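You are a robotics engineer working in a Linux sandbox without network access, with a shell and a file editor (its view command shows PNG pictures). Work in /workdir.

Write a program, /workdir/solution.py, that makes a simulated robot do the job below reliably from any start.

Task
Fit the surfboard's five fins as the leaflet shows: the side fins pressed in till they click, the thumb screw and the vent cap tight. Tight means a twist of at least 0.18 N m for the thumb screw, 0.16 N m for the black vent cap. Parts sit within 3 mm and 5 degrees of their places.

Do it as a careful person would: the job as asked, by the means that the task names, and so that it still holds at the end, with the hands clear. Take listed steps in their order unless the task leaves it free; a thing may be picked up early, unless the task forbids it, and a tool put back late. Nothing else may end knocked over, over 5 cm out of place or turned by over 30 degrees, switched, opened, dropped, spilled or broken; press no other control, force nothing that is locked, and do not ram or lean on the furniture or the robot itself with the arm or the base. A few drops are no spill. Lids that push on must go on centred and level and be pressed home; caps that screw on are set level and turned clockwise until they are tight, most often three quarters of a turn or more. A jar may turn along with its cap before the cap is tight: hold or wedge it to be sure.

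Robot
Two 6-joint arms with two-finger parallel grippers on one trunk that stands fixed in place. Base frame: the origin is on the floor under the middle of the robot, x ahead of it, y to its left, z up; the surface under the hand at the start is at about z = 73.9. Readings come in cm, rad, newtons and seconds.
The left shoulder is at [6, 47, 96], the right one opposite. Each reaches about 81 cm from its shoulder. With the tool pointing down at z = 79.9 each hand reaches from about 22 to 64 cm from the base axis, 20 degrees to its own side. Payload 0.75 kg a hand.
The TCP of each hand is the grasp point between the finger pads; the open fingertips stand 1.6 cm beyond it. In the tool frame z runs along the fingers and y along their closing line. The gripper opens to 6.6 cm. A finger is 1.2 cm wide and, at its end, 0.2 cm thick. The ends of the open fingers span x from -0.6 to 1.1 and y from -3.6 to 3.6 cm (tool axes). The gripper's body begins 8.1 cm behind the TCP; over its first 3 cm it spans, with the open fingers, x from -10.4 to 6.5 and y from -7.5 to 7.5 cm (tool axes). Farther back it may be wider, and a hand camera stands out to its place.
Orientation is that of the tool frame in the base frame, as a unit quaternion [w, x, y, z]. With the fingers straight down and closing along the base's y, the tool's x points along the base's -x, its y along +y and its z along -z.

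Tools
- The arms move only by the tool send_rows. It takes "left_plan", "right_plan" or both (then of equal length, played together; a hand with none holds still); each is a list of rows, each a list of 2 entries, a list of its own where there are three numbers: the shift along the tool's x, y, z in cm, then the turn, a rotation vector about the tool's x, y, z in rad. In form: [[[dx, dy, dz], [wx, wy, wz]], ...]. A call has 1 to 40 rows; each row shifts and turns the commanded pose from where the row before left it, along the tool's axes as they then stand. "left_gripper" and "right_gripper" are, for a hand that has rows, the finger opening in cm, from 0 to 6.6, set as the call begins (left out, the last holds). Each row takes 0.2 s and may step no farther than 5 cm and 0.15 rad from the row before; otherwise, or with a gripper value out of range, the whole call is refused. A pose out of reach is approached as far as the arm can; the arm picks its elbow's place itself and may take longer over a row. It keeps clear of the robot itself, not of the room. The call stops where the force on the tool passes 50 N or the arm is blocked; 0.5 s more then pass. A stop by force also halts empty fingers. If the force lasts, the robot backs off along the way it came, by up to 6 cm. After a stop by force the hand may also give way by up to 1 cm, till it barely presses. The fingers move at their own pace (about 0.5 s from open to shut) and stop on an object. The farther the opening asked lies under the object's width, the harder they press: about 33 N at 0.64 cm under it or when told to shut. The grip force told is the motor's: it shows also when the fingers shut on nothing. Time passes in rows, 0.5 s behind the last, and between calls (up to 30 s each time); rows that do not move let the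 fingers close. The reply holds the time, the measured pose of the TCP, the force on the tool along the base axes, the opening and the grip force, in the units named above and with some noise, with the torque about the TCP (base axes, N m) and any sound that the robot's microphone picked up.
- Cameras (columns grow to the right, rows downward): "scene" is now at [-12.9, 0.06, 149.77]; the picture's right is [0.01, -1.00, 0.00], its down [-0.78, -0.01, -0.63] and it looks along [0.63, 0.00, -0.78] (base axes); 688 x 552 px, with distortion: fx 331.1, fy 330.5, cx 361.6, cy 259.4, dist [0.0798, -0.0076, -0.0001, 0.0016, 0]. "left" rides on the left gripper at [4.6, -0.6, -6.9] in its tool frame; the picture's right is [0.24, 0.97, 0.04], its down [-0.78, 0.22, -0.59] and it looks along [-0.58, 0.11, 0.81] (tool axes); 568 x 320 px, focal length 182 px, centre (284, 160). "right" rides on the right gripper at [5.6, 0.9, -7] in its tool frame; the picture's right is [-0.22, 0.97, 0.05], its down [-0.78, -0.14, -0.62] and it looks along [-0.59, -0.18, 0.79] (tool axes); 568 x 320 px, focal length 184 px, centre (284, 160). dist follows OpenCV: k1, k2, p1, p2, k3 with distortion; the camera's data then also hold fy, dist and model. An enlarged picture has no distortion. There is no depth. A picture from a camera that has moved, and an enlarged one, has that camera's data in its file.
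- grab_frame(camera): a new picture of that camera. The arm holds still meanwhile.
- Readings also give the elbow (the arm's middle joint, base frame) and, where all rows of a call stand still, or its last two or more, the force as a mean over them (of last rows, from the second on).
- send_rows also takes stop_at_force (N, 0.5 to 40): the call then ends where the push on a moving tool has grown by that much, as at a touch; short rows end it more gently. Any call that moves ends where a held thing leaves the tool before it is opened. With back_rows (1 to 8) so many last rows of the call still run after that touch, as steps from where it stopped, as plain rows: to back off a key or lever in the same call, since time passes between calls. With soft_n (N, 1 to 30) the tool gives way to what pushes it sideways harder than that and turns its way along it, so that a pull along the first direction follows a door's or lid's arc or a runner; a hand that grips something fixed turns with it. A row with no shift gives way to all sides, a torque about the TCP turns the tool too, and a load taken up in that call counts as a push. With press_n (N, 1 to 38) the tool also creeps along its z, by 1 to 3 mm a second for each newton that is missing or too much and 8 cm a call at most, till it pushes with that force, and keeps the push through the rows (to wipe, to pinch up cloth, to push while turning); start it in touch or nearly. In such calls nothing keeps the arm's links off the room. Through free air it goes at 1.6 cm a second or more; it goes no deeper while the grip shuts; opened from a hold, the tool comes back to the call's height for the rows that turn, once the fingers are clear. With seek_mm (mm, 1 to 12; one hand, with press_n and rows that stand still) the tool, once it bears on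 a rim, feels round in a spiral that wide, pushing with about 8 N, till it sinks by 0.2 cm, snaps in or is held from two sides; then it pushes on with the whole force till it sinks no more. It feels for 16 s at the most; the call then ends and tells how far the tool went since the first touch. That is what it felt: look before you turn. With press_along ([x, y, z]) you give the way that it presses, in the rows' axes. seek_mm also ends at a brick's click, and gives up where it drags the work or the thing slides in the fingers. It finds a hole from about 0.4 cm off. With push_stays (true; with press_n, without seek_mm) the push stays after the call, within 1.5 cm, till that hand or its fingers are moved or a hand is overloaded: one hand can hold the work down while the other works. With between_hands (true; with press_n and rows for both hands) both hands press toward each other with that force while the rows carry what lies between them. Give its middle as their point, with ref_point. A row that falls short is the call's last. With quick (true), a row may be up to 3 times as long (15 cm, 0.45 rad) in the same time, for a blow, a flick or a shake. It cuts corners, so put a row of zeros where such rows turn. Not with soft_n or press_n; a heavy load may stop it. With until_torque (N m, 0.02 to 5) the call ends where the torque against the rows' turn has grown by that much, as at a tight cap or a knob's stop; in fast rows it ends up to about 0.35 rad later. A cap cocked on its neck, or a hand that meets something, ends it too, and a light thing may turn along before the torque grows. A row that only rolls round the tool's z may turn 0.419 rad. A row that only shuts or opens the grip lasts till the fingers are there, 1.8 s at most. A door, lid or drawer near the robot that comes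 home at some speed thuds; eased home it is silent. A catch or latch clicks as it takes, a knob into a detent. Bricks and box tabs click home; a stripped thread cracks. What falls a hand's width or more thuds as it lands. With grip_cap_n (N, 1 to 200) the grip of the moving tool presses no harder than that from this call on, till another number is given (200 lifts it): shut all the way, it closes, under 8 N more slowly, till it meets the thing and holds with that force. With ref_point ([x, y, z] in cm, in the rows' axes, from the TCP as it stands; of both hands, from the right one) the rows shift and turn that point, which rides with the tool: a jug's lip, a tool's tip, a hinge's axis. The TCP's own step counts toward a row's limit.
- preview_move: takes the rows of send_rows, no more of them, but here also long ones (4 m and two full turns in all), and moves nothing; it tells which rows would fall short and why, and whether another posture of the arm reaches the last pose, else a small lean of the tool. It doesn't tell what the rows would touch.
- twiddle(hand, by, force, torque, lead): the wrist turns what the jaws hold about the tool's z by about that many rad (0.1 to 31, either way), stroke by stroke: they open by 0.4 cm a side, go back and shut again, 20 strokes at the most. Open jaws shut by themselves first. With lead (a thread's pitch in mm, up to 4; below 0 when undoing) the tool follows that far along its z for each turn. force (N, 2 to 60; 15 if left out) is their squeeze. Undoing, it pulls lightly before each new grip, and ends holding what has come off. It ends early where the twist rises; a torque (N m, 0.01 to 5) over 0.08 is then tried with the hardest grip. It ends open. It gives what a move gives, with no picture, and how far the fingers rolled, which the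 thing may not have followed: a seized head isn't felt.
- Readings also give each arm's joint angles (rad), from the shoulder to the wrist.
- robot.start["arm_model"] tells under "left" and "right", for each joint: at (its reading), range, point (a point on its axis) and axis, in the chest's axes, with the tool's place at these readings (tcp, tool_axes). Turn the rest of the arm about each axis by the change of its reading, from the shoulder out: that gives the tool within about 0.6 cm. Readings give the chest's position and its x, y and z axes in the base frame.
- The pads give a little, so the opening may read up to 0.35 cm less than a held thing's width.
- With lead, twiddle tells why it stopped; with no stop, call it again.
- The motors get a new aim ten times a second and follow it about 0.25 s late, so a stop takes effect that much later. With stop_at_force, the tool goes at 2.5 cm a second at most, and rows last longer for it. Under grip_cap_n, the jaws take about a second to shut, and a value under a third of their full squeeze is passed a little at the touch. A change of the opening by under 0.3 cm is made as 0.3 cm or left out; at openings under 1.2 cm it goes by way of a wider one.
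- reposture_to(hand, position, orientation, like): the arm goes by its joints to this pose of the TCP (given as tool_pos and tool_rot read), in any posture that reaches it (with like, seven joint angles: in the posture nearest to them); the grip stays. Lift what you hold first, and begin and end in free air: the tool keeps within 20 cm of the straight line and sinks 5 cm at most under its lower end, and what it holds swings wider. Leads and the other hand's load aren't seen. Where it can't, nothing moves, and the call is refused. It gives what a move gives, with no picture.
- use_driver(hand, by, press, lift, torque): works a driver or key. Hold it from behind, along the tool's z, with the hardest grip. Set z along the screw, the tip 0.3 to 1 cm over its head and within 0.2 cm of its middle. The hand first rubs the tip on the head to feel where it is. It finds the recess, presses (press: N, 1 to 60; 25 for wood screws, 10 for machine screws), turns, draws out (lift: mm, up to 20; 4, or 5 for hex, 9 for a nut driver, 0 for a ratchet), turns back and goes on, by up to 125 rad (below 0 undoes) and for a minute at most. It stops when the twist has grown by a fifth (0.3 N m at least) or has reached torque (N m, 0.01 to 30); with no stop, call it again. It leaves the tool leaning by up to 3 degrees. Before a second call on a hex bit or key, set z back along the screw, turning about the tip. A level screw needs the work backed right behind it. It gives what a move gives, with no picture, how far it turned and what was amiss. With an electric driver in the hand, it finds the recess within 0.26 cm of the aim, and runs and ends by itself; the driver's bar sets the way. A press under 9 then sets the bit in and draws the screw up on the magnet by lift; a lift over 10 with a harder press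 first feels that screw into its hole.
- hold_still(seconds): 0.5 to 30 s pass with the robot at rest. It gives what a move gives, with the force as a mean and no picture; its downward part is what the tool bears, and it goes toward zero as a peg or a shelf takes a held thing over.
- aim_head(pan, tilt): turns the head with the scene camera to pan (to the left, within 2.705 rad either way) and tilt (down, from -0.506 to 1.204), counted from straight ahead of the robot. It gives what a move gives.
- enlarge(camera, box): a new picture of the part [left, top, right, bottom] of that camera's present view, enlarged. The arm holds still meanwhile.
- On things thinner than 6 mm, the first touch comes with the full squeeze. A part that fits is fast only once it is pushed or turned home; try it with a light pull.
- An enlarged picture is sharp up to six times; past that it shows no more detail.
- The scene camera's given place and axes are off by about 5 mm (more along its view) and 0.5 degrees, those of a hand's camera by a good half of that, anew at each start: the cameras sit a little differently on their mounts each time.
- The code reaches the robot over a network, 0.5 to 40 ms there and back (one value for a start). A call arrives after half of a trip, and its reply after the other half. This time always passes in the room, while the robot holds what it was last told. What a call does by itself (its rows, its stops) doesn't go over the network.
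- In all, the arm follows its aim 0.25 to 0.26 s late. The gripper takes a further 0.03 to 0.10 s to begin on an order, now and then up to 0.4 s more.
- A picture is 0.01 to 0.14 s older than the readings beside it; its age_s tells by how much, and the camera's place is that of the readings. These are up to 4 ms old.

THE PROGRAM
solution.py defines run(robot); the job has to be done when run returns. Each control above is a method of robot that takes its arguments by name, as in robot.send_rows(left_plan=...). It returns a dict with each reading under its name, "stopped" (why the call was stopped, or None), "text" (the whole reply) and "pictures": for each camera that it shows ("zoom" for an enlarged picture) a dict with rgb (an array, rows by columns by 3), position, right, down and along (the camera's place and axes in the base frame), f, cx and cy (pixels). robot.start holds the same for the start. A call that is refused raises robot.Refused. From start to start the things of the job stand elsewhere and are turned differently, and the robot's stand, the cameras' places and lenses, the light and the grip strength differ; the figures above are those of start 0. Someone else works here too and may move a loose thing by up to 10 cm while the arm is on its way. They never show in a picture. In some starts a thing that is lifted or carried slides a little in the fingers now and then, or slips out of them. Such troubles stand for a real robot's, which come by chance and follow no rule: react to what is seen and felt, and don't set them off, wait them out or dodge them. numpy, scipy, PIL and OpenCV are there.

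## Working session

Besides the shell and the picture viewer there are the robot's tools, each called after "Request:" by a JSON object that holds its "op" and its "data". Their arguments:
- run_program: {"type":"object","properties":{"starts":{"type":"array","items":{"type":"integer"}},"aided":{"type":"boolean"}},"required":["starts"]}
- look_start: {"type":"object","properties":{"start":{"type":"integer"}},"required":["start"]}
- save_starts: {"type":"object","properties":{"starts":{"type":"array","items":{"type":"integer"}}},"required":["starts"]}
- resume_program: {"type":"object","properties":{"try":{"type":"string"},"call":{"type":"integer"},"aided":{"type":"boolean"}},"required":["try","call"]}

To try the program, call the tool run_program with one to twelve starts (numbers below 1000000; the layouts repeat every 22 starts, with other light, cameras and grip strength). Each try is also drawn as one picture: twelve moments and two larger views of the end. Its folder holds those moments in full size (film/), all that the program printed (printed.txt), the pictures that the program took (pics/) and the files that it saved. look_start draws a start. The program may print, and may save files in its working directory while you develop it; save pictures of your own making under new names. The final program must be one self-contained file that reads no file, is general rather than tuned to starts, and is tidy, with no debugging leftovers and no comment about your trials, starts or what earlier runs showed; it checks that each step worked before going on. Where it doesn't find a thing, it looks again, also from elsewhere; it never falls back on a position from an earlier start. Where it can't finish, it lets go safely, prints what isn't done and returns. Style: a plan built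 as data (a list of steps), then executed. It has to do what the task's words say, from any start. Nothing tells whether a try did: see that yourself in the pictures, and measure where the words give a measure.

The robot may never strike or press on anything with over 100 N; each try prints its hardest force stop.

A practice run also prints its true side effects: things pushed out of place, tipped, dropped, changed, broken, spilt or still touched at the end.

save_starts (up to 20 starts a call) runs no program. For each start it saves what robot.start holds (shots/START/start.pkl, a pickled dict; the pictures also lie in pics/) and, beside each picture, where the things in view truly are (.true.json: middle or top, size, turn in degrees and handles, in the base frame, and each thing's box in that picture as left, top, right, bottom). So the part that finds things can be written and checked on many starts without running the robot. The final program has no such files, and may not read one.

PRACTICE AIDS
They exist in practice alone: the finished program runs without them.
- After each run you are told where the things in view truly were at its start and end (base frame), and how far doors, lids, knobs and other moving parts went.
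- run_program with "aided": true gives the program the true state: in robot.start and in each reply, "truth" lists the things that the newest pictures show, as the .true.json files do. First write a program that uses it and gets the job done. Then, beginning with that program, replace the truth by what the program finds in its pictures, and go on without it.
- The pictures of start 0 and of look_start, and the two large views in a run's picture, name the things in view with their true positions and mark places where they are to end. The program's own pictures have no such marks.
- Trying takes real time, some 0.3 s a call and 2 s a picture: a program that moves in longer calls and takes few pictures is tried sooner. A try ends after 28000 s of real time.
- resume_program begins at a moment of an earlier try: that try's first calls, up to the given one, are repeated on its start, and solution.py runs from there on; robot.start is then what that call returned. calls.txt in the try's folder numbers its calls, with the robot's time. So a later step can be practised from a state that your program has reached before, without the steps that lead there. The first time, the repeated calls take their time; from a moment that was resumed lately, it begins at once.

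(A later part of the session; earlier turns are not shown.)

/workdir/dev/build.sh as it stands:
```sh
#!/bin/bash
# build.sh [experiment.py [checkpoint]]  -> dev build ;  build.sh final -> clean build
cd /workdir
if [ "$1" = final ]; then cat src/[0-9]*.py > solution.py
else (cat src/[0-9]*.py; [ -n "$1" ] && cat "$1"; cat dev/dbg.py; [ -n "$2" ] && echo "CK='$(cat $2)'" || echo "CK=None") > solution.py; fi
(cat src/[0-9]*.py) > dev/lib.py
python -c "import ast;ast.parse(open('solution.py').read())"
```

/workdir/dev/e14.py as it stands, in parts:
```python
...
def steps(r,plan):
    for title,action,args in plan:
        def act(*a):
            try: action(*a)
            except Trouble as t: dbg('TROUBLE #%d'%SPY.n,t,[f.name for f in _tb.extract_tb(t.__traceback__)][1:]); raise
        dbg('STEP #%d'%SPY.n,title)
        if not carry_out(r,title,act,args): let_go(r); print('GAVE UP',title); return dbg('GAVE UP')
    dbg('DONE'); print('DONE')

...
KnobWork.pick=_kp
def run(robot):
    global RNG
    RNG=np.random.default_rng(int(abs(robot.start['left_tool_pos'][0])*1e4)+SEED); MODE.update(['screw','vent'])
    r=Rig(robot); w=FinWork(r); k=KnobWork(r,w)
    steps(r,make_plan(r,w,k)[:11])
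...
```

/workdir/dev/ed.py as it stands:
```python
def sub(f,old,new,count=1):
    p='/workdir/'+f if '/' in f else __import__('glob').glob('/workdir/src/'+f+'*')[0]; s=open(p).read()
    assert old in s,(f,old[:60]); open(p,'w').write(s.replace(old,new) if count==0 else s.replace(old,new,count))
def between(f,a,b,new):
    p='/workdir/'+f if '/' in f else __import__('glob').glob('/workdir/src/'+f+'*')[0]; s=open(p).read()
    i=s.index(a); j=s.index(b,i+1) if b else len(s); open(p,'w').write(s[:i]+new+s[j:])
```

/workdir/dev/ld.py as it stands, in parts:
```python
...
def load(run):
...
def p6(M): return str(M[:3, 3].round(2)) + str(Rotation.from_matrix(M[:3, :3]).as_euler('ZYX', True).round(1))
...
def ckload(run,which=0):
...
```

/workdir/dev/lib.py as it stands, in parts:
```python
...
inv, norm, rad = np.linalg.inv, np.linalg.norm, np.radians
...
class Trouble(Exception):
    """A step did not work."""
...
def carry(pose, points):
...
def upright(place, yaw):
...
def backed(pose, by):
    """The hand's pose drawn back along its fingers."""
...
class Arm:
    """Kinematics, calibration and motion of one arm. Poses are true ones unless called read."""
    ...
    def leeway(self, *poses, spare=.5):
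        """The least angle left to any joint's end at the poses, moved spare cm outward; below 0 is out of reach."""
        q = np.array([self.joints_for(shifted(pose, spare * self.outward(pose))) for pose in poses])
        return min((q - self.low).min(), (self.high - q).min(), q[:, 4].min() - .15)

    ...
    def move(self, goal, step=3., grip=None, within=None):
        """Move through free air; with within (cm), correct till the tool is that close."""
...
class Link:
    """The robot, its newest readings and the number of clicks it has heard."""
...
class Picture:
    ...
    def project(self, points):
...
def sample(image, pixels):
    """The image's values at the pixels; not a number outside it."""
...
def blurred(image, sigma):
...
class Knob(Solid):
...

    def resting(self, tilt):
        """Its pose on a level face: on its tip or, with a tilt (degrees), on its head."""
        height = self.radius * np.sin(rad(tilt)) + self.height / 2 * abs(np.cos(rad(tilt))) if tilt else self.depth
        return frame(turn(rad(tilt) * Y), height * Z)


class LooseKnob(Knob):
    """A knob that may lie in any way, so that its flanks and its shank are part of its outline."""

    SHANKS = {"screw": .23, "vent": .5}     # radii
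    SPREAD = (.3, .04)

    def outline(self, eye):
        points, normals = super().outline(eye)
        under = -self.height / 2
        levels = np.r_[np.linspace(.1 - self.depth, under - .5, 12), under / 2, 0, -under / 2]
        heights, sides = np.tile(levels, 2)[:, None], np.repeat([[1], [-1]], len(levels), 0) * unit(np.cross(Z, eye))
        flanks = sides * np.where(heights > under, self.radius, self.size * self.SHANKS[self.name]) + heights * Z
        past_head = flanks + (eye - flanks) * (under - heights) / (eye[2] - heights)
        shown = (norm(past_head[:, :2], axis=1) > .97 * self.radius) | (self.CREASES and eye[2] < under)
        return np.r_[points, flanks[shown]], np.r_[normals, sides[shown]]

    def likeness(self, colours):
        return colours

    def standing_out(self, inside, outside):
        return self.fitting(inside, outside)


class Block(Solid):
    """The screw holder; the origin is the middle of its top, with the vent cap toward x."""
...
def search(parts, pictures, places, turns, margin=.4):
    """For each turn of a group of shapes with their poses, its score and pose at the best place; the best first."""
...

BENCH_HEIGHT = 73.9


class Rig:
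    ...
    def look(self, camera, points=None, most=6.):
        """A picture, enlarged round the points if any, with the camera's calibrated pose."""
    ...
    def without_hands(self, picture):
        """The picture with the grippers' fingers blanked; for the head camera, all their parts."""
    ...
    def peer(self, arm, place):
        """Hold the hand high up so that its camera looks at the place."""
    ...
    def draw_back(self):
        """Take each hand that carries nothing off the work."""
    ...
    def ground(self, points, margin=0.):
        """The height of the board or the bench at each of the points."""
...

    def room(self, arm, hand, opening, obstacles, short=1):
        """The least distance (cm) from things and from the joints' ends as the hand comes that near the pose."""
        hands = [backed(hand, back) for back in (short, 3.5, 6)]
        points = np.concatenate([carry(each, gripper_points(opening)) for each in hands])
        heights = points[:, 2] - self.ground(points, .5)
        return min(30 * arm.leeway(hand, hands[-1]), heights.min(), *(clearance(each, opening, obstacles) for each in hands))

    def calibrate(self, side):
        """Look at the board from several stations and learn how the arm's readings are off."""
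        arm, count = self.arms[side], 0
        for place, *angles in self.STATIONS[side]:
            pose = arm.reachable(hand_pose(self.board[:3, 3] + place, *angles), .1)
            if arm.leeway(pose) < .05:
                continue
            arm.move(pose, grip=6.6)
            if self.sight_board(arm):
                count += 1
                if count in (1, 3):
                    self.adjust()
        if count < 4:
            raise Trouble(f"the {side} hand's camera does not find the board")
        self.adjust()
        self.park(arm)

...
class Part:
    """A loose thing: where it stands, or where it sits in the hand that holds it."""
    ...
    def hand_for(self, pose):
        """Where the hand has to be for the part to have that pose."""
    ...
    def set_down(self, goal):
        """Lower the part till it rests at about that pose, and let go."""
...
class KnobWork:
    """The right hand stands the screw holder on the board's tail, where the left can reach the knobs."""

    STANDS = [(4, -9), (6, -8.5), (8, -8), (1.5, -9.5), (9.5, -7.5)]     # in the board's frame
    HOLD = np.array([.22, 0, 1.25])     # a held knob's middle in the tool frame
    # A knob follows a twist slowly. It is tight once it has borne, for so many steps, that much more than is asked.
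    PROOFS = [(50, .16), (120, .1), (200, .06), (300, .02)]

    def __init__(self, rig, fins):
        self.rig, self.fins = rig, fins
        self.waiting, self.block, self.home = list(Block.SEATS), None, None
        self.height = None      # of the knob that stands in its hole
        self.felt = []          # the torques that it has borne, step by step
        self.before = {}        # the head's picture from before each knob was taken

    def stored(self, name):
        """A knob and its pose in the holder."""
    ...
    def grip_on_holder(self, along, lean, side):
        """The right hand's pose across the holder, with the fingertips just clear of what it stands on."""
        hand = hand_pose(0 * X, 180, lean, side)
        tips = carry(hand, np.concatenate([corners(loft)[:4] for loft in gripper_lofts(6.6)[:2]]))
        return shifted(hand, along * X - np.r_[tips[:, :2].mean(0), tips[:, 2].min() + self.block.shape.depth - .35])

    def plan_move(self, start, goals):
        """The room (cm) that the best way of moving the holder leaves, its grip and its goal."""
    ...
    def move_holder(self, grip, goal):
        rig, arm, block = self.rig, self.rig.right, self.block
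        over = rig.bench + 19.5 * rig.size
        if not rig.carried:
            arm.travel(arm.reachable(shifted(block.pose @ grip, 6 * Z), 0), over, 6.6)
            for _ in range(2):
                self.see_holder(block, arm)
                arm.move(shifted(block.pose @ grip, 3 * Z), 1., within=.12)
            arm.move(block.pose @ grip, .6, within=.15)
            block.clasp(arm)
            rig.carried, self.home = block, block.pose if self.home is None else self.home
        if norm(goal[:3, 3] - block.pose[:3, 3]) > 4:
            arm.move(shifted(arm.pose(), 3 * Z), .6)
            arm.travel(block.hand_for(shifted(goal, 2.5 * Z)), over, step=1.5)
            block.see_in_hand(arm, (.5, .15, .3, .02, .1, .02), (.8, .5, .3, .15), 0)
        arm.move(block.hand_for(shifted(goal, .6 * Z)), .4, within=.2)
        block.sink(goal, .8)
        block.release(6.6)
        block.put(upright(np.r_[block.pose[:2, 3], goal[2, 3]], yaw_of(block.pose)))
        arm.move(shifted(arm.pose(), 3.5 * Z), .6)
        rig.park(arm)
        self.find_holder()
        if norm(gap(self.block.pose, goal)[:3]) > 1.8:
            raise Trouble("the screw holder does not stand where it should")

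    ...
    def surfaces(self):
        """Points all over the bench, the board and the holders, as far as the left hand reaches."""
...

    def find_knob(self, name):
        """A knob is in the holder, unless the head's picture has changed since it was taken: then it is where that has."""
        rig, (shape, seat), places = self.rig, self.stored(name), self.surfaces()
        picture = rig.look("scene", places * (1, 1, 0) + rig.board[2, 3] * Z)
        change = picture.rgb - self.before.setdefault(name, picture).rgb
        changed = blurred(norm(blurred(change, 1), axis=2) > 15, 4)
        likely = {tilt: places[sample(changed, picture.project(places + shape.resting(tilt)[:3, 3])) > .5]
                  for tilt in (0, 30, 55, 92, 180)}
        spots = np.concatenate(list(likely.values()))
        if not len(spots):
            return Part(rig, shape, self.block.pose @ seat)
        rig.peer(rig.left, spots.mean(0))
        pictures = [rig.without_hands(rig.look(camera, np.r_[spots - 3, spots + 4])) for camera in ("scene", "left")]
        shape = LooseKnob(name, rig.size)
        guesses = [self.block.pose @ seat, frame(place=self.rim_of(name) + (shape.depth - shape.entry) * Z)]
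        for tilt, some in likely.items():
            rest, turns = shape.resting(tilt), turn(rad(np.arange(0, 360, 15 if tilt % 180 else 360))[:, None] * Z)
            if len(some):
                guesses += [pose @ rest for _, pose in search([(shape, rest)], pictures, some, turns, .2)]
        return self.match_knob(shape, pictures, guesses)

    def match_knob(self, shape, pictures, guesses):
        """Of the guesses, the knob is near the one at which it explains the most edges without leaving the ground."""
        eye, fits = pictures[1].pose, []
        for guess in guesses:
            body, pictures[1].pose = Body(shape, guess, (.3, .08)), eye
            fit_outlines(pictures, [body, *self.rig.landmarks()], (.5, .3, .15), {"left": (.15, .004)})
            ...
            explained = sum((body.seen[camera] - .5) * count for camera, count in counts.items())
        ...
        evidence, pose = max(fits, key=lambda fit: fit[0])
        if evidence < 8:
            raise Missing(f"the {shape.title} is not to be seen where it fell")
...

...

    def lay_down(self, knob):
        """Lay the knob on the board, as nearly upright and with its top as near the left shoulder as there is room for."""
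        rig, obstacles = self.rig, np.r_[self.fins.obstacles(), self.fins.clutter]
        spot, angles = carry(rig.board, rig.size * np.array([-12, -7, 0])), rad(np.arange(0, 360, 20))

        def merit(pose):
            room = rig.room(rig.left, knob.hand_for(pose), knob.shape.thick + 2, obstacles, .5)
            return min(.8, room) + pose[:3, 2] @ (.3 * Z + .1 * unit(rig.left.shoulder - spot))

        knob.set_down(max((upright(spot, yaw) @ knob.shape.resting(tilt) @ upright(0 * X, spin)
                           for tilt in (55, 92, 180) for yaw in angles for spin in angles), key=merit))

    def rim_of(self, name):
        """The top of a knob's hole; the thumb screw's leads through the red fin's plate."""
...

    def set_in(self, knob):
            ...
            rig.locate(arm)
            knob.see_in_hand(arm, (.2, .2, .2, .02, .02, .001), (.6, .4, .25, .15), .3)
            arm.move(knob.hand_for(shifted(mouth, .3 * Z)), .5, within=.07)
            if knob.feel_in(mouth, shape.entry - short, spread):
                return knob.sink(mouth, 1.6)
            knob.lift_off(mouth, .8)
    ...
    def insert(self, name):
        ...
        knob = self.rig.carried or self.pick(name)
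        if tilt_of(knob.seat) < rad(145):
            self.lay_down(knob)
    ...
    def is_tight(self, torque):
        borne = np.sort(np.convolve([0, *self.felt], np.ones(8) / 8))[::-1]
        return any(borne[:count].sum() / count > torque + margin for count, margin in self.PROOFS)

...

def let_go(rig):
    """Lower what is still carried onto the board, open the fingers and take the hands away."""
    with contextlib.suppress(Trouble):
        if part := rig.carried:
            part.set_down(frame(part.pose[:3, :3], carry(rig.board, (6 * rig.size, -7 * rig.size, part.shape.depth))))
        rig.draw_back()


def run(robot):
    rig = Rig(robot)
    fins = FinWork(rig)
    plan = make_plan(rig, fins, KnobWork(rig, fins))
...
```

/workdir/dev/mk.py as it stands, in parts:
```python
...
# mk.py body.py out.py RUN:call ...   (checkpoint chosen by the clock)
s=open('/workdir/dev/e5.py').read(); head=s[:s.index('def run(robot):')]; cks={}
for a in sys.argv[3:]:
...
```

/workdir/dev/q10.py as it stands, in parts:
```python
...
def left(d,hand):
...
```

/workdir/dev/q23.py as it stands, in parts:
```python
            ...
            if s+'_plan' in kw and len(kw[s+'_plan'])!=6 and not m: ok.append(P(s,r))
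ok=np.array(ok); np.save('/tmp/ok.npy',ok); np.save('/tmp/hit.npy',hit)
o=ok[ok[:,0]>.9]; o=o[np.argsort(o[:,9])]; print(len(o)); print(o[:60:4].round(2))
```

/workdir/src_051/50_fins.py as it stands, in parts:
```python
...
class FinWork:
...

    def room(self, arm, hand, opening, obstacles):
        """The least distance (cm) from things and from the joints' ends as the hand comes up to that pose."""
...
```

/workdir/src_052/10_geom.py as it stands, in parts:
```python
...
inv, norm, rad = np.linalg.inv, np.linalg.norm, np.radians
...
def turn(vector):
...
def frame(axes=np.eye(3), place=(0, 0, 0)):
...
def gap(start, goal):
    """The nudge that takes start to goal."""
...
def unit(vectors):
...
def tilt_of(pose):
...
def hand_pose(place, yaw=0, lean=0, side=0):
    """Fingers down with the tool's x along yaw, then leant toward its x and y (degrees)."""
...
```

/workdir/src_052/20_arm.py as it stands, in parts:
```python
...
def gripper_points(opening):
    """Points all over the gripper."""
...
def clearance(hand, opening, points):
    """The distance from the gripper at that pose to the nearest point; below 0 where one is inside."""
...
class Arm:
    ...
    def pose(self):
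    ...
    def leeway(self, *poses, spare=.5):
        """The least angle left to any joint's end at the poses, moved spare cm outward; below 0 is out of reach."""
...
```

```bash
cd /workdir/dev && python - <<'EOF'
import numpy as np
ok=np.load('/tmp/ok.npy'); hit=np.load('/tmp/hit.npy')
d=lambda v: np.linalg.norm(np.maximum(abs(v[:,9:])-(11,13,100),0),axis=1)
print(np.sort(d(ok))[[0,1,2,5,10,20,50,100,200,500]].round(1)); print(ok[np.argsort(d(ok))[:6],9:].round(1)); print(d(hit).round(1))
from ed import *
sub('20','''    STILL = ''','''    TRUNK = np.array([11, 13, 100])     # how far it reaches ahead, aside and up
    STILL = ''')
sub('20','''        """The least angle left to any joint's end at the poses, moved spare cm outward; below 0 is out of reach."""''','''        """The least angle left to the trunk or a joint's end at the poses, spare cm outward; below 0 is out of reach."""''')
sub('20','''        return min((q - self.low).min(), (self.high - q).min(), q[:, 4].min() - .15)''','''        wrists = np.array([backed(pose, self.hand)[:3, 3] for pose in poses])
        to_trunk = norm(np.maximum(abs(wrists) - self.TRUNK, 0), axis=1).min() - 9
        return min((q - self.low).min(), (self.high - q).min(), q[:, 4].min() - .15, to_trunk / 25)''')
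EOF
./build.sh dev/e14.py; cat > q24.py <<'EOF'
from ld import *
import glob,re,sys,lib
for d in sorted(glob.glob('../runs/04[2349]_start*')):
    run=d.split('/')[-1]; t=open(d+'/out.txt').read(); fs=sorted(glob.glob(d+'/ck_*'),key=lambda x:int(x.split('ck_')[1].split('_')[0]))
    i=[j for j,f in enumerate(fs) if 'set_the_thumb' in f]
    if not i: continue
    r,w,k,_=ckload(run,i[0]); r.right.local[:]=0
    stands=[r.board@upright(r.size*np.array([x,y,Block.HEIGHT]),np.pi) for x,y in k.STANDS]; o=[]
    for T in ((-99,-99,-99),(11,13,100)):
        Arm.TRUNK=np.array(T); v=k.plan_move(k.home,stands); o.append('%.2f %s'%(v[0],p6(v[1])))
    if o[0]!=o[1]: print(run,int(run[9:])%22,*o)
EOF
time python q24.py
```

```text
[10.7 10.8 10.8 10.9 10.9 11.1 12.7 13.  14.2 16.2]
[[18.9 20.3 94.9]
 [18.8 20.4 92.2]
 [18.9 20.4 91.9]
 [18.9 20.5 89.3]
 [18.9 20.5 89.2]
 [19.  20.4 92.2]]
[7.4 6.5 6.7 6.4 6.4 6.5 6.5 6.4 6.4 6.5 8.7 3.4 9.3]
042_start88 0 1.58 [-3.05 -0.   -0.08][180.  48. 180.] -0.79 [-4.84 -0.21  0.31][180.  40. 173.]
042_start91 3 1.62 [-3.05 -0.   -0.26][180.  48. 180.] 1.60 [-2.84  0.   -0.19][180.  40. 180.]
044_start110 0 1.58 [-3.05 -0.   -0.08][180.  48. 180.] -0.66 [-4.84 -0.21  0.31][180.  40. 173.]
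049_start132 0 1.58 [-3.05 -0.   -0.07][180.  48. 180.] -0.78 [-4.84 -0.21  0.32][180.  40. 173.]
real	0m34.320s
user	0m34.404s
sys	0m0.040s
```

```bash
cd /workdir/dev && cp ../src_052/20_arm.py ../src/20_arm.py && grep -n "rig.room\|\.room(" ../src/*.py && python - <<'EOF'
from ed import *
sub('40','''BENCH_HEIGHT = 73.9
''','''BENCH_HEIGHT = 73.9
TRUNK = np.array([11, 13, 100])     # how far the robot's own trunk reaches ahead, aside and up
''')
between('40','    def room(self','    def calibrate','''    def room(self, arm, hand, opening, obstacles, short=1):
        """The least distance (cm) from things, the trunk and the joints' ends as the hand comes that near the pose."""
        hands = [backed(hand, back) for back in (short, 3.5, 6)]
        points = np.concatenate([carry(each, gripper_points(opening)) for each in hands])
        heights = points[:, 2] - self.ground(points, .5)
        to_trunk = norm(np.maximum(abs(backed(hand, arm.hand)[:3, 3]) - TRUNK, 0)) - 9
        return min(30 * arm.leeway(hand, hands[-1]), to_trunk, heights.min(),
                   *(clearance(each, opening, obstacles) for each in hands))

''')
EOF
grep -n "def room" -B1 -A8 ../src/50_fins.py; grep -n "room(" -B8 -A8 ../src/50_fins.py | sed -n '1,110p'
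```

```text
../src/50_fins.py:155:            room = min(1, self.rig.room(arm, hand, opening_for(grip), obstacles), clearance(hand, 1.4, obstacles) - .3)
../src/50_fins.py:235:        return max(poses, key=lambda pose: min(2, *(rig.room(arm, pose @ grips[arm], 3, obstacles) for arm in grips)))
../src/60_knobs.py:209:                room = self.rig.room(self.rig.left, knob.pose @ grip, knob.shape.thick + 1.6, obstacles, .5)
../src/60_knobs.py:241:            room = rig.room(rig.left, knob.hand_for(pose), knob.shape.thick + 2, obstacles, .5)
147-        if len(self.waiting()) > 1:
148-            with contextlib.suppress(Missing):
149-                self.see_waiting(0)
150-        fin.put(self.find_fallen(fin.shape, fin.pose))
151-        obstacles, best = np.r_[self.obstacles(), self.clutter], (0, None, None)
152-        for arm, grip in itertools.product(self.rig.arms.values(), all_grips(fin.shape)):
153-            hand = fin.pose @ grip
154-            worth = (1 if by_faces(grip) else .7 * grip[1, 2] ** 2) * (1 - .2 * hand[2, 2])
155:            room = min(1, self.rig.room(arm, hand, opening_for(grip), obstacles), clearance(hand, 1.4, obstacles) - .3)
156-            if room * worth > best[0]:
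157-                ease, passes = self.passes(fin.shape, arm, grip, wanted)
158-                best = max(best, (min(room, ease) * worth * .8 ** len(passes), arm, grip), key=lambda choice: choice[0])
159-        _, arm, grip = best
160-        if arm is None:
161-            raise Trouble(f"the {fin.shape.title} lies out of reach")
162-        return self.grasp(fin, arm, grip, lambda: self.see_fallen(fin.shape, arm, fin.pose))
163-
--
227-        rig, obstacles = self.rig, self.obstacles()
228-        grips = {fin.arm: inv(fin.seat), rig.other(fin.arm): grip}
229-        poses = []
230-        for height, ahead in itertools.product((18.5, 24, 30), (0, .3, .6)):
231-            ways = unit(np.array([(ahead, -.57, -.82), (ahead, .82, -.57)]))
232-            axes = Rotation.align_vectors(ways, [grips[rig.left][:3, 2], grips[rig.right][:3, 2]])[0].as_matrix()
233-            middle = fin.shape.spot(0, .45)
234-            poses.append(frame(axes, (37, 6, rig.bench + height) + middle) @ frame(place=-middle))
235:        return max(poses, key=lambda pose: min(2, *(rig.room(arm, pose @ grips[arm], 3, obstacles) for arm in grips)))
236-
237-    def hand_over(self, fin, grip):
238-        rig, giver, taker = self.rig, fin.arm, self.rig.other(fin.arm)
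239-        meeting = self.meeting(fin, grip)
240-        giver.move(fin.hand_for(meeting), 2.)
241-        taker.travel(backed(meeting @ grip, 10), rig.bench + 29, opening_for(grip))
242-        self.see_held(fin, taker)
243-        taker.move(backed(fin.pose @ grip, 6), 1., within=.2)
```

```bash
cd /workdir/dev && python - <<'EOF'
from ed import *
sub('40','''to_trunk = norm(np.maximum(abs(backed(hand, arm.hand)[:3, 3]) - TRUNK, 0)) - 9
        return min(30 * arm.leeway(hand, hands[-1]), to_trunk, heights.min(),''','''to_trunk = norm(np.maximum(abs(backed(hand, arm.hand)[:3, 3]) - TRUNK, 0)) - 6
        return min(30 * arm.leeway(hand, hands[-1]), to_trunk / 5, heights.min(),''')
sub('40','''The least distance (cm) from things, the trunk and the joints' ends as the hand comes that near the pose.''','''About how far (cm) the arm keeps from things, the trunk and its joints' ends, coming that near the pose.''')
# holder grip
sub('60','''        self.height = None      #''','''        self.tips = .35         # how far over the holder's foot the fingertips take it
        self.height = None      #''')
sub('60','self.block.shape.depth - .35])','self.block.shape.depth - self.tips])')
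sub('60','''            arm.move(block.pose @ grip, .6, within=.15)
''','''            if not arm.move(block.pose @ grip, .6, within=.15):
                self.tips = np.clip(self.tips + gap(block.pose @ grip, arm.pose())[2], .35, 1.3)
''')
# proofs
sub('60','''        return any(borne[:count].sum() / count > torque + margin for count, margin in self.PROOFS)''','''        proofs = self.PROOFS if len(borne) < 450 else [(50, .02)]
        return any(borne[:count].sum() / count > torque + margin for count, margin in proofs)''')
# lay down
between('60','    def lay_down','    def rim_of','''    def lay_down(self, knob):
        """Lay the knob on the board, as nearly on its tip and rim as there is room for, with its top toward the left arm."""
        rig, shape, obstacles = self.rig, knob.shape, np.r_[self.fins.obstacles(), self.fins.clutter]
        spot = carry(rig.board, rig.size * np.array([-12, -7, 0]))

        def merit(pose):
            room = rig.room(rig.left, knob.hand_for(pose), shape.thick + 2, obstacles, .5)
            return min(.6, room) - .2 * abs(tilt_of(pose) - rad(57)) + .07 * pose[:3, 2] @ unit(rig.left.shoulder - spot)

        turned = (hand_pose(spot, yaw, lean) @ knob.seat for yaw in range(0, 360, 15) for lean in range(-60, 61, 5))
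        knob.set_down(max((frame(pose[:3, :3], spot + shape.resting(tilt_of(pose))[:3, 3]) for pose in turned), key=merit))

''')
between('37','    def resting(self','class LooseKnob','''    def resting(self, tilt):
        """Its pose with that tilt on a level face."""
        on_rim = self.radius * np.sin(tilt) + self.height / 2 * abs(np.cos(tilt))
        return frame(turn(tilt * Y), max(on_rim, self.depth * (tilt == 0)) * Z)


''')
between('60','    def find_knob','    def match_knob','''    def find_knob(self, name):
        """A knob is in the holder, unless the head's picture has changed since it was taken: then it is where that has."""
        rig, (shape, seat), places = self.rig, self.stored(name), self.surfaces()
        picture = rig.look("scene", places * (1, 1, 0) + rig.board[2, 3] * Z)
        change = picture.rgb - self.before.setdefault(name, picture).rgb
        changed = blurred(norm(blurred(change, 1), axis=2) > 15, 4)
        rests = [shape.resting(tilt) for tilt in rad([0, 30, 55, 92, 180])]
        likely = [places[sample(changed, picture.project(places + rest[:3, 3])) > .5] for rest in rests]
        spots = np.concatenate(likely)
        if not len(spots):
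            return Part(rig, shape, self.block.pose @ seat)
        rig.peer(rig.left, spots.mean(0) + next(self.asides))
        pictures = [rig.without_hands(rig.look(camera, np.r_[spots - 3, spots + 4])) for camera in ("scene", "left")]
        shape = LooseKnob(name, rig.size)
        guesses = [self.block.pose @ seat, frame(place=self.rim_of(name) + (shape.depth - shape.entry) * Z)]
        for rest, some in zip(rests, likely):
            turns = turn(rad(np.arange(0, 360, 15 if abs(rest[2, 2]) < .9 else 360))[:, None] * Z)
            if len(some):
                guesses += [pose @ rest for _, pose in search([(shape, rest)], pictures, some, turns, .2)]
        return self.match_knob(shape, pictures, guesses)

''')
sub('60','''before each knob was taken
''','''before each knob was taken
        self.asides = itertools.cycle([(0, 0, 0), (-4, -7, 0), (-3, 8, 0), (6, -4, 0)])     # to look for one from
''')
sub('60','evidence < 8','evidence < 5')
between('70','def let_go','def run(','''def let_go(rig):
    """Lower what is still carried onto the board, open the fingers and take the hands away."""
    if part := rig.carried:
        with contextlib.suppress(Trouble):
            part.set_down(frame(part.pose[:3, :3], carry(rig.board, (-12 * rig.size, -7 * rig.size, part.shape.depth))))
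    rig.carried = None
    with contextlib.suppress(Trouble):
        rig.draw_back()


''')
EOF
./build.sh dev/e14.py; grep -n "^rad\|rad =" ../src/10_geom.py; tail -12 ../runs/052_start16/out.txt | cut -c1-220; python q22.py 2>&1 | grep -v -i -E "warn|im=cv2"; cat mock.py | head -70
```

```text
9:inv, norm, rad = np.linalg.inv, np.linalg.norm, np.radians
#669 f 0 [-0.07 0.25] [ 0.99 -0.69 13.36][1.3 0.4 3.7] F [-4 0 0]
#676 f 0 [-0.14 -0.27] [ 0.79 -1.18 13.28][1.1 0.3 3.4] F [0 1 0]
#677 f 2.50 [-0.14 -0.27] [ 0.77 -1.18 13.17][1.2 0. 3.2] F [-7 1 1]
#678 f 2.50 [-0.14 -0.27] [ 0.77 -1.18 13.17][1.2 0. 3.2] F [-6 1 2]
#679 f 5.00 [-0.14 -0.27] [ 0.72 -1.22 12.99][ 1.6 -0.3 3.2] F [0 0 0]
#680 f 5.00 [-0.14 -0.27] [ 0.73 -1.22 12.94][ 1.4 -0.4 3.3] F [2 0 0]
sink screw False -12.94
#681 f 0 [-0.14 -0.27] [ 0.76 -1.18 12.94][1.1 0.5 3.4] F [ 1 0 -1]
TROUBLE #683 the thumb screw does not go into its hole ['insert', 'set_in']
#690 send_rows ['stops so far: 1, the hardest at 52 N', 'stopped in row 9 (left hand): the force on the tool passed its limit at 52 N (the readings are from after the stop); the commanded pose is now the measured one']
GAVE UP
cpu 79.83
2_17s missing 93 [31.6, 9.6, 76.1]
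2_5v [0.98 1.  ] tilt 53 true 51 best 0.40 alt 0.38 good 0.40 
2_8s missing 180 [37.8, 36.1, 84.8]
0_5v nochange 0 [42.4, 14.0, 84.6]
0_7s missing 93 [41.7, 6.9, 75.5]
1_0s [0.52 0.71] tilt 27 true 0 best 0.15 alt 0.06 good -0.05 BAD
bad 1 of 46 margin 0.18 173s
"""Kinematic mock: smoke test and clearance check.  mock.py layouts... (100+ = random)"""
from ld import *
from scipy.spatial import KDTree
import lib, sys, traceback, glob
LY=pickle.load(open('layouts.pkl','rb')); START=load('017_start4')['start']
def boxdist(P,pose,half):
    d=abs(carry(inv(pose),P))-half; return (norm(np.maximum(d,0),axis=1)+np.minimum(d.max(1),0)).min()
def solid(shape):
    p=shape.points
    if isinstance(shape,Fin): c=shape.spot(.15,.4); return np.concatenate([p[::3],*(c+k*(p[p[:,2]>.5][::6]-c) for k in (.33,.66))])
    return p[::3]
import functools
@functools.cache
def pieces(o):
    sh=np.linspace(0,1,4)
    return np.array([(x0+(x1-x0)*u,y0+(y1-y0)*v,z) for loft in gripper_lofts(o) for x0,x1,y0,y1,z in np.linspace(*loft,4) for u in sh for v in sh])
class World:
    class Refused(Exception): pass
    def __init__(w,s):
        rng=np.random.default_rng(s); B,size,bench,T=LY[s%22]; w.board,w.size,w.bench=B,size,B[2,3]-9.2*size; w.start=START
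        t=T['fin holder'][0]; w.holder=upright(np.r_[t['centre'][:2],w.bench+2.6*size],rad(t['yaw']))
        t=T['screw holder'][0]; w.block=upright(np.r_[t['centre'][:2],w.bench+2.4*size],rad(t['yaw']+90))
        if s>=100:
            size=w.size=rng.uniform(.92,1.08); w.board=upright((rng.uniform(46.5,55),rng.uniform(13,26),w.bench+9.2*size),rad(rng.uniform(-96,-83)))
            rect=lambda a,b: np.concatenate([np.linspace(p,q,20) for p,q in itertools.pairwise([(a,b,0),(-a,b,0),(-a,-b,0),(a,-b,0),(a,b,0)])])*size
            while True:
                w.holder=w.board@upright((rng.uniform(17,30),rng.uniform(-10,2),-6.6*size),rad(np.clip(rng.normal()*14,-30,30)))
                w.block=w.board@upright((rng.uniform(35,47),rng.uniform(-19,4),-6.8*size),rad(90+rng.uniform(-35,35)))
                g=boxdist(carry(w.block,rect(6,2.5)),w.holder,size*np.array([7.5,15,3]))
                F=np.concatenate([carry(w.holder@frame(place=size*y*Y),Fin(n,size,True).points) for n,y in FinWork.ROW]); F=carry(inv(w.board),F[F[:,2]>w.bench+6*size])/size
                if 2<g<(3.5 if s>=1000 else 99) and not ((F[:,0]<14)&(abs(F[:,1])<14)).any() and w.block[1,3]>-31 and w.holder[1,3]>-11 and w.block[0,3]>31: break
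        w.worst={}; w.cache={}; w.n=0; w.parts=[]; w.rig=None; w.notes=[]; w.width={'left':6.6,'right':6.6}; w.twist=0
    def begin(w):
        r=w.rig=Rig(w); w.cmd={k:a.read_pose() for k,a in r.arms.items()}
        w.fins=FinWork(r); w.knobs=KnobWork(r,w.fins); return r
    def reply(w,text='',stopped=None):
        d=dict(text=text,stopped=stopped)
        for k,a in w.rig.arms.items():
            q=a.inverse(w.cmd[k]); P=a.forward(q); x,y,z,ww=Rotation.from_matrix(P[:3,:3]).as_quat()
            d.update({k+'_tool_pos':P[:3,3],k+'_tool_rot':[ww,x,y,z],k+'_joint angles':np.insert(q,2,0),k+'_width':w.width[k],k+'_contact_force':[0,0,0],k+'_ft_torque':[0,0,w.twist],k+'_finger_force':30})
        return d
    def hold_still(w,seconds): return w.reply()
    def aim_head(w,pan,tilt): return w.reply()
    def send_rows(w,**kw):
        w.n+=1; st=[f for f in traceback.extract_stack() if f.filename.endswith('lib.py') and f.name not in('act','call','drive','follow','move','travel','bear','sink','roll_to')]
        w.where='%s:%d'%(st[-1].name,st[-1].lineno)+('<'+st[-2].name if len(st)>1 else '')
        for k,a in w.rig.arms.items():
            if k+'_gripper' in kw: w.width[k]=kw[k+'_gripper'] or w.thick
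            rows=kw.get(k+'_plan',[]); assert len(rows)<=40
            for i,(d,t) in enumerate(rows):
                assert norm(d)<=5 and norm(t)<=.15
                w.cmd[k]=w.cmd[k]@frame(turn(t),d)
                if norm(d)+20*norm(t)>1.5 or (i==len(rows)-1 and len(rows)>3): w.check(k)
        if 'until_torque' in kw: w.twist=.4; return w.reply(stopped='torque')
        return w.reply('snap' if 'press_on_top' in w.where and 'bear' in [f.name for f in traceback.extract_stack()] else '')
    def body(w,k):
        a=w.rig.arms[k]; return carry(w.cmd[k],pieces(w.width[k]))
    def check(w,k):
        a=w.rig.arms[k]; s=w.size; G={'hand':(w.body(k),0)}; _,pts,_=a.chain(a.inverse(w.cmd[k])); G['arm']=np.linspace(pts[2],pts[3],8),4.
        held=[p for p in w.parts if p.arm is a]
        for p in held: G[p.shape.name]=carry(w.cmd[k]@p.seat,solid(p.shape)),0
        H=w.fins.holder if w.fins.holder is not None else w.holder; Bk=w.knobs.block.pose if w.knobs.block else w.block
        key=5-len(w.fins.fitted)-bool(w.fins.taken)
        if key not in w.cache: w.cache[key]=np.concatenate([carry(seat,solid(sh)) for sh,seat in w.fins.waiting()[:key]]+[[[0,0,-99]]])
        clouds={'waiting':carry(H,w.cache[key]),'other':w.body('left' if k=='right' else 'right')}
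        for b,sh in w.fins.fitted.items(): clouds[b]=carry(w.rig.seat(b),solid(sh))
        for g,(P,r) in G.items():
            ds={n:clearance(w.cmd[k],w.width[k],c) if g=='hand' else KDTree(c).query(P)[0].min() for n,c in clouds.items()}
            if g=='screw holder': ds['tilt']=2-10*tilt_of(w.cmd[k]@held[0].seat)
            ds['bench']=P[:,2].min()-w.bench; ds['holder']=boxdist(P,shifted(H,-1.3*s*Z),s*np.array([7.5,15,1.3]))
```

```bash
cd /workdir/dev && grep -A12 "FOUND #256" ../runs/052_start16/out.txt | cut -c1-170; python - <<'EOF'
from ld import *
from types import SimpleNamespace as NS
L=load('052_start16'); a=Arm(Link(NS(start=L['start'])),'left'); print(a.low,a.high)
for k in (286,288,290,300,310,330,400,500,600,680,684,686,688,689,690):
    n,kw,r=L['log'][k-1]
    if 'left_tool_pos' in r: print(k,r['left_tool_pos'],r['left_joint angles'],r['left_width'],r['left_contact_force'])
EOF
```

```text
FOUND #256 LooseKnob [ 8.89 -14.54 -7.7 ] tilt 37.99 [(array([ 0.1 , 0.99, -0.64]), 93)]
GRIP swing -10.00 lean 28.49
TROUBLE #268 the thumb screw is not to be seen where it was ['insert', '_kp', 'pick', 'see_knob', 'measure']
FOUND #283 LooseKnob [ 8.88 -14.53 -7.62] tilt 34.35 [(array([ 0.05, 1.07, -0.59]), 93)]
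GRIP swing 20.00 lean 18.35
take #304 screw left [ 0.25 -0.06 1.28][ 31.5 -17. 169.7] 2.04
held #312 screw slid [-0.01 0.12 0.08][ 0. -91.9 0.1] local [-0.05 0.01 0.09] 41 [0.28 0.14] [0.43 0.24]
#327 f 0 [ 0.81 -0.58 18.47][0.8 0.3 2.8] F [-8 2 0]
#328 f 2.50 [ 0.81 -0.6 18.37][0.7 0.2 2.8] F [0 0 0]
#329 f 2.50 [ 0.85 -0.61 18.26][0.7 0.3 2.9] F [0 0 1]
#330 f 2.50 [ 0.87 -0.59 18.12][0.6 0.5 2.9] F [-2 0 2]
#331 f 2.50 [ 0.87 -0.61 18.01][0.7 0.5 2.8] F [-1 0 0]
#332 f 2.50 [ 0.88 -0.63 17.73][0.7 0.6 3. ] F [-3 1 1]
[-2.954 -0.7    0.275 -2.934 -1.733 -2.934] [2.954 1.147 2.867 2.934 2.099 2.934]
286 [35.18, 5.86, 100.43] [1.038, 0.297, 0.0, 1.405, -0.239, 1.134, 1.532] 6.6 [-1.9, 4.5, -0.8]
290 [34.53, 5.73, 78.03] [1.04, 0.613, 0.0, 1.705, -0.365, 0.55, 1.721] 3.9 [-1.5, 1.2, 0.5]
300 [35.49, 5.25, 77.78] [1.026, 0.635, 0.0, 1.676, -0.356, 0.538, 1.717] 3.9 [2.0, -4.3, -1.4]
330 [51.89, 23.21, 103.22] [0.145, 1.04, 0.0, 0.838, 1.765, 2.1, 1.475] 1.98 [-1.5, -0.4, 1.5]
400 [52.06, 22.84, 97.7] [0.148, 1.145, 0.0, 0.805, 1.7, 2.1, 1.375] 1.95 [-2.2, -0.1, 0.5]
500 [52.11, 22.83, 98.28] [0.148, 1.138, 0.0, 0.801, 1.71, 2.1, 1.388] 1.86 [1.9, -0.3, -0.2]
600 [52.11, 23.24, 104.73] [0.143, 1.033, 0.0, 0.787, 1.777, 2.1, 1.527] 1.74 [-1.7, -0.3, 1.4]
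680 [52.12, 22.8, 97.94] [0.148, 1.141, 0.0, 0.792, 1.691, 2.096, 1.374] 1.68 [1.5, 0.1, -0.1]
684 [52.71, 22.7, 103.87] [0.147, 1.14, 0.0, 0.485, 1.674, 2.098, 1.33] 1.68 [6.1, -0.8, -0.9]
686 [52.71, 22.7, 103.78] [0.148, 1.14, 0.0, 0.487, 1.672, 2.098, 1.33] 1.68 [6.0, -1.3, -0.3]
688 [52.71, 22.7, 103.78] [0.148, 1.14, 0.0, 0.487, 1.672, 2.098, 1.33] 1.68 [6.0, -1.1, -0.4]
689 [42.22, 11.19, 100.24] [0.394, 0.82, 0.0, 1.215, 1.511, 1.862, 0.852] 1.68 [6.3, 0.9, 0.9]
690 [43.96, 12.66, 94.76] [0.356, 0.953, 0.0, 1.154, 1.475, 1.88, 0.74] 1.68 [1.7, -0.4, 1.8]
```

```bash
cd /workdir/dev && python - <<'EOF'
from ed import *
between('70','def let_go','def run(','''def let_go(rig, fins):
    """Lower what is still carried onto the board where there is room, open the fingers and take the hands away."""
    if part := rig.carried:
        obstacles = np.r_[fins.obstacles(), fins.clutter]
        goals = [frame(part.pose[:3, :3], carry(rig.board, (x, -7.5, part.shape.depth))) for x in (6, 0, -6, -12, -18)]
        with contextlib.suppress(Trouble):
            part.set_down(max(goals, key=lambda goal: rig.room(part.arm, part.hand_for(goal), 4, obstacles, 3)))
    rig.carried = None
    with contextlib.suppress(Trouble):
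        rig.draw_back()


''')
sub('70','let_go(rig)\n','let_go(rig, fins)\n')
sub('60','''(.6, .4, .25, .15), .3)
            arm.move''','''(.6, .4, .25, .15), .3)
            if tilt_of(knob.seat) < self.FROM_TOP:
                raise Trouble(f"the {shape.title} has swung round in the fingers")
            arm.move''')
sub('60','tilt_of(knob.seat) < rad(145)','tilt_of(knob.seat) < self.FROM_TOP')
sub('60','''    # A knob follows''','''    FROM_TOP = rad(145)                 # the least angle between its axis and the tool's at which it can be set in
    # A knob follows''')
sub('dev/e5.py','let_go(r)','let_go(r,w)')
sub('dev/e14.py','let_go(r)','let_go(r,plan[4][1].__self__)')
EOF
./build.sh dev/e14.py; grep -n "clutter" ../src/*.py | head -3; sed -n '70,140p' mock.py
```

```text
../src/50_fins.py:43:        self.clutter = np.zeros((0, 3))     # points all over what else stands on the bench
../src/50_fins.py:151:        obstacles, best = np.r_[self.obstacles(), self.clutter], (0, None, None)
../src/60_knobs.py:54:        self.fins.clutter = np.concatenate([carry(block.pose @ seat, shape.points) for shape, seat in self.parts()])
            ds['bench']=P[:,2].min()-w.bench; ds['holder']=boxdist(P,shifted(H,-1.3*s*Z),s*np.array([7.5,15,1.3]))
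            if not any(isinstance(p.shape,Block) for p in held): ds['block']=boxdist(P,shifted(Bk,-1.2*s*Z),s*np.array([6,2.5,1.2]))
            o=P[w.rig.over_board(P,.5)] if w.rig.board is not None else []
            if len(o): ds['board']=(abs(o[:,2]-w.board[2,3]+1.3)-1.3).min()
            for n,d in ds.items():
                key=(k[0],g,n,w.where,(list(w.fins.fitted) or [''])[-1] if 'press_on' in w.where else '','c' if w.rig.carried else '')
                if d-r<min(1.,w.worst.get(key,9)): w.worst[key]=d-r
W=None
def find_board(r):
    r.board,r.size,r.head=W.board,W.size,Picture('scene',START['pictures']['scene']).pose
    for a in r.arms.values(): a.play=a.PLAY=a.PLAY*1e-3; r.park(a)
def measure(r,body,*a,**k): return body.pose
def ffind(s):
    if s.holder is None: s.holder=W.holder
def kfind(s):
    if s.block is None: s.block=Part(s.rig,Block(W.size),W.block)
Rig.find_board=find_board; Rig.measure=measure; Rig.sight_board=lambda r,a: True; Rig.adjust=lambda r: None; Rig.locate=lambda r,a: None
def see_set(s,shape,arm=None):
    s.height=W.board[2,3]+W.size*(1.48 if shape.name=='screw' else .72); return np.r_[s.rig.seat(shape.name)[:2,3],s.height]
def stroke(s,knob,hold,torque): knob.arm.roll_to(knob.arm.low[5]+.05,hold,.1); s.felt+=[.4]*40; knob.arm=None
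KnobWork.see_set=see_set; KnobWork.stroke=stroke
FinWork.find_holder=ffind; KnobWork.find_holder=kfind
_i=Part.__init__; _t=Part.clasp; _s=Part.sink
def pinit(s,*a): _i(s,*a); W.parts.append(s)
def take(s,arm): W.thick=s.shape.thick; _t(s,arm); W.thick=0
def sink(s,mouth,enough,aside=(0,0)):
    d=min(enough+.05,{Fin:s.shape.depth-.12,Knob:.9,Block:0}[type(s.shape)]); s.arm.move(s.hand_for(shifted(mouth,-d*Z)),.3); return True
Part.__init__=pinit; Part.clasp=take; Part.sink=sink; Arm.STIFFNESS=Arm.STIFFNESS*1e3
OK={('hand','waiting','grasp'),('hand','waiting','clasp'),('hand','waiting','slide_holder'),('hand','waiting','grip'),('hand','waiting','draw_near'),('orange','waiting','slide_holder'),('hand','block','move_holder'),('hand','block','grip'),('hand','block','pick')}
def expected(k,d):
    f=k[3].split(':')[0]
    if 'tighten' in k[3] and k[1] in('screw','vent'): return True
    if (k[1],k[2],f) in OK or (f=='press_on_top' and k[2]==k[4]) or (k[2]=='waiting' and f in('pick','grip') and k[0]=='r' and not k[5]): return True
    if k[1] not in('hand','arm') and k[2] in('holder','board','block','bench','centre') and f in('pick','insert','feel_in','set_in','slide_holder','move_holder','grip','stroke') and k[1:3]!=('screw holder','centre'): return True
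    return k[1]=='hand' and k[2] in('board','bench') and d>0 and f in('set_in','tighten','stroke','grip','insert','move_holder','feel_in')
_pm=KnobWork.move_holder
def mh(s,grip,goal):
    e=Rotation.from_matrix(grip[:3,:3].T@hand_pose(0*X,180)[:3,:3]).as_rotvec(True); W.notes.append('x%.0f l%.0f s%.0f>%s'%(grip[0,3],e[1],e[0],carry(inv(s.rig.board),goal[:3,3])[:2].round(0).astype(int))); _pm(s,grip,goal)
KnobWork.move_holder=mh
if __name__=='__main__':
  import os
  for s in map(int,sys.argv[1:]):
    W=World(s); W.thick=0; r=W.begin(); end='ok'
    for title,action,args in make_plan(r,W.fins,W.knobs):
        if os.getenv('H') and not('board' in title or 'holder' in title):
            W.fins.fitted={'centre':Fin('red',W.size,True)}; continue
        try: action(*args)
        except Trouble as e: end='TROUBLE %s: %s'%(title,e); break
    print(s,end,W.n,*W.notes,'; '.join('%s %.1f'%(' '.join(k),d) for k,d in W.worst.items() if not expected(k,d)),flush=True)
```

```bash
cd /workdir/dev && python - <<'EOF'
from ed import *
sub('60','.35, 1.3)','.35, 1.45)')
sub('dev/e14.py','[:11])\nSEED=0','[:12])\nSEED=0')
EOF
./build.sh dev/e14.py; python -m pyflakes ../solution.py 2>/dev/null | head
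```

```text
(no output)
```

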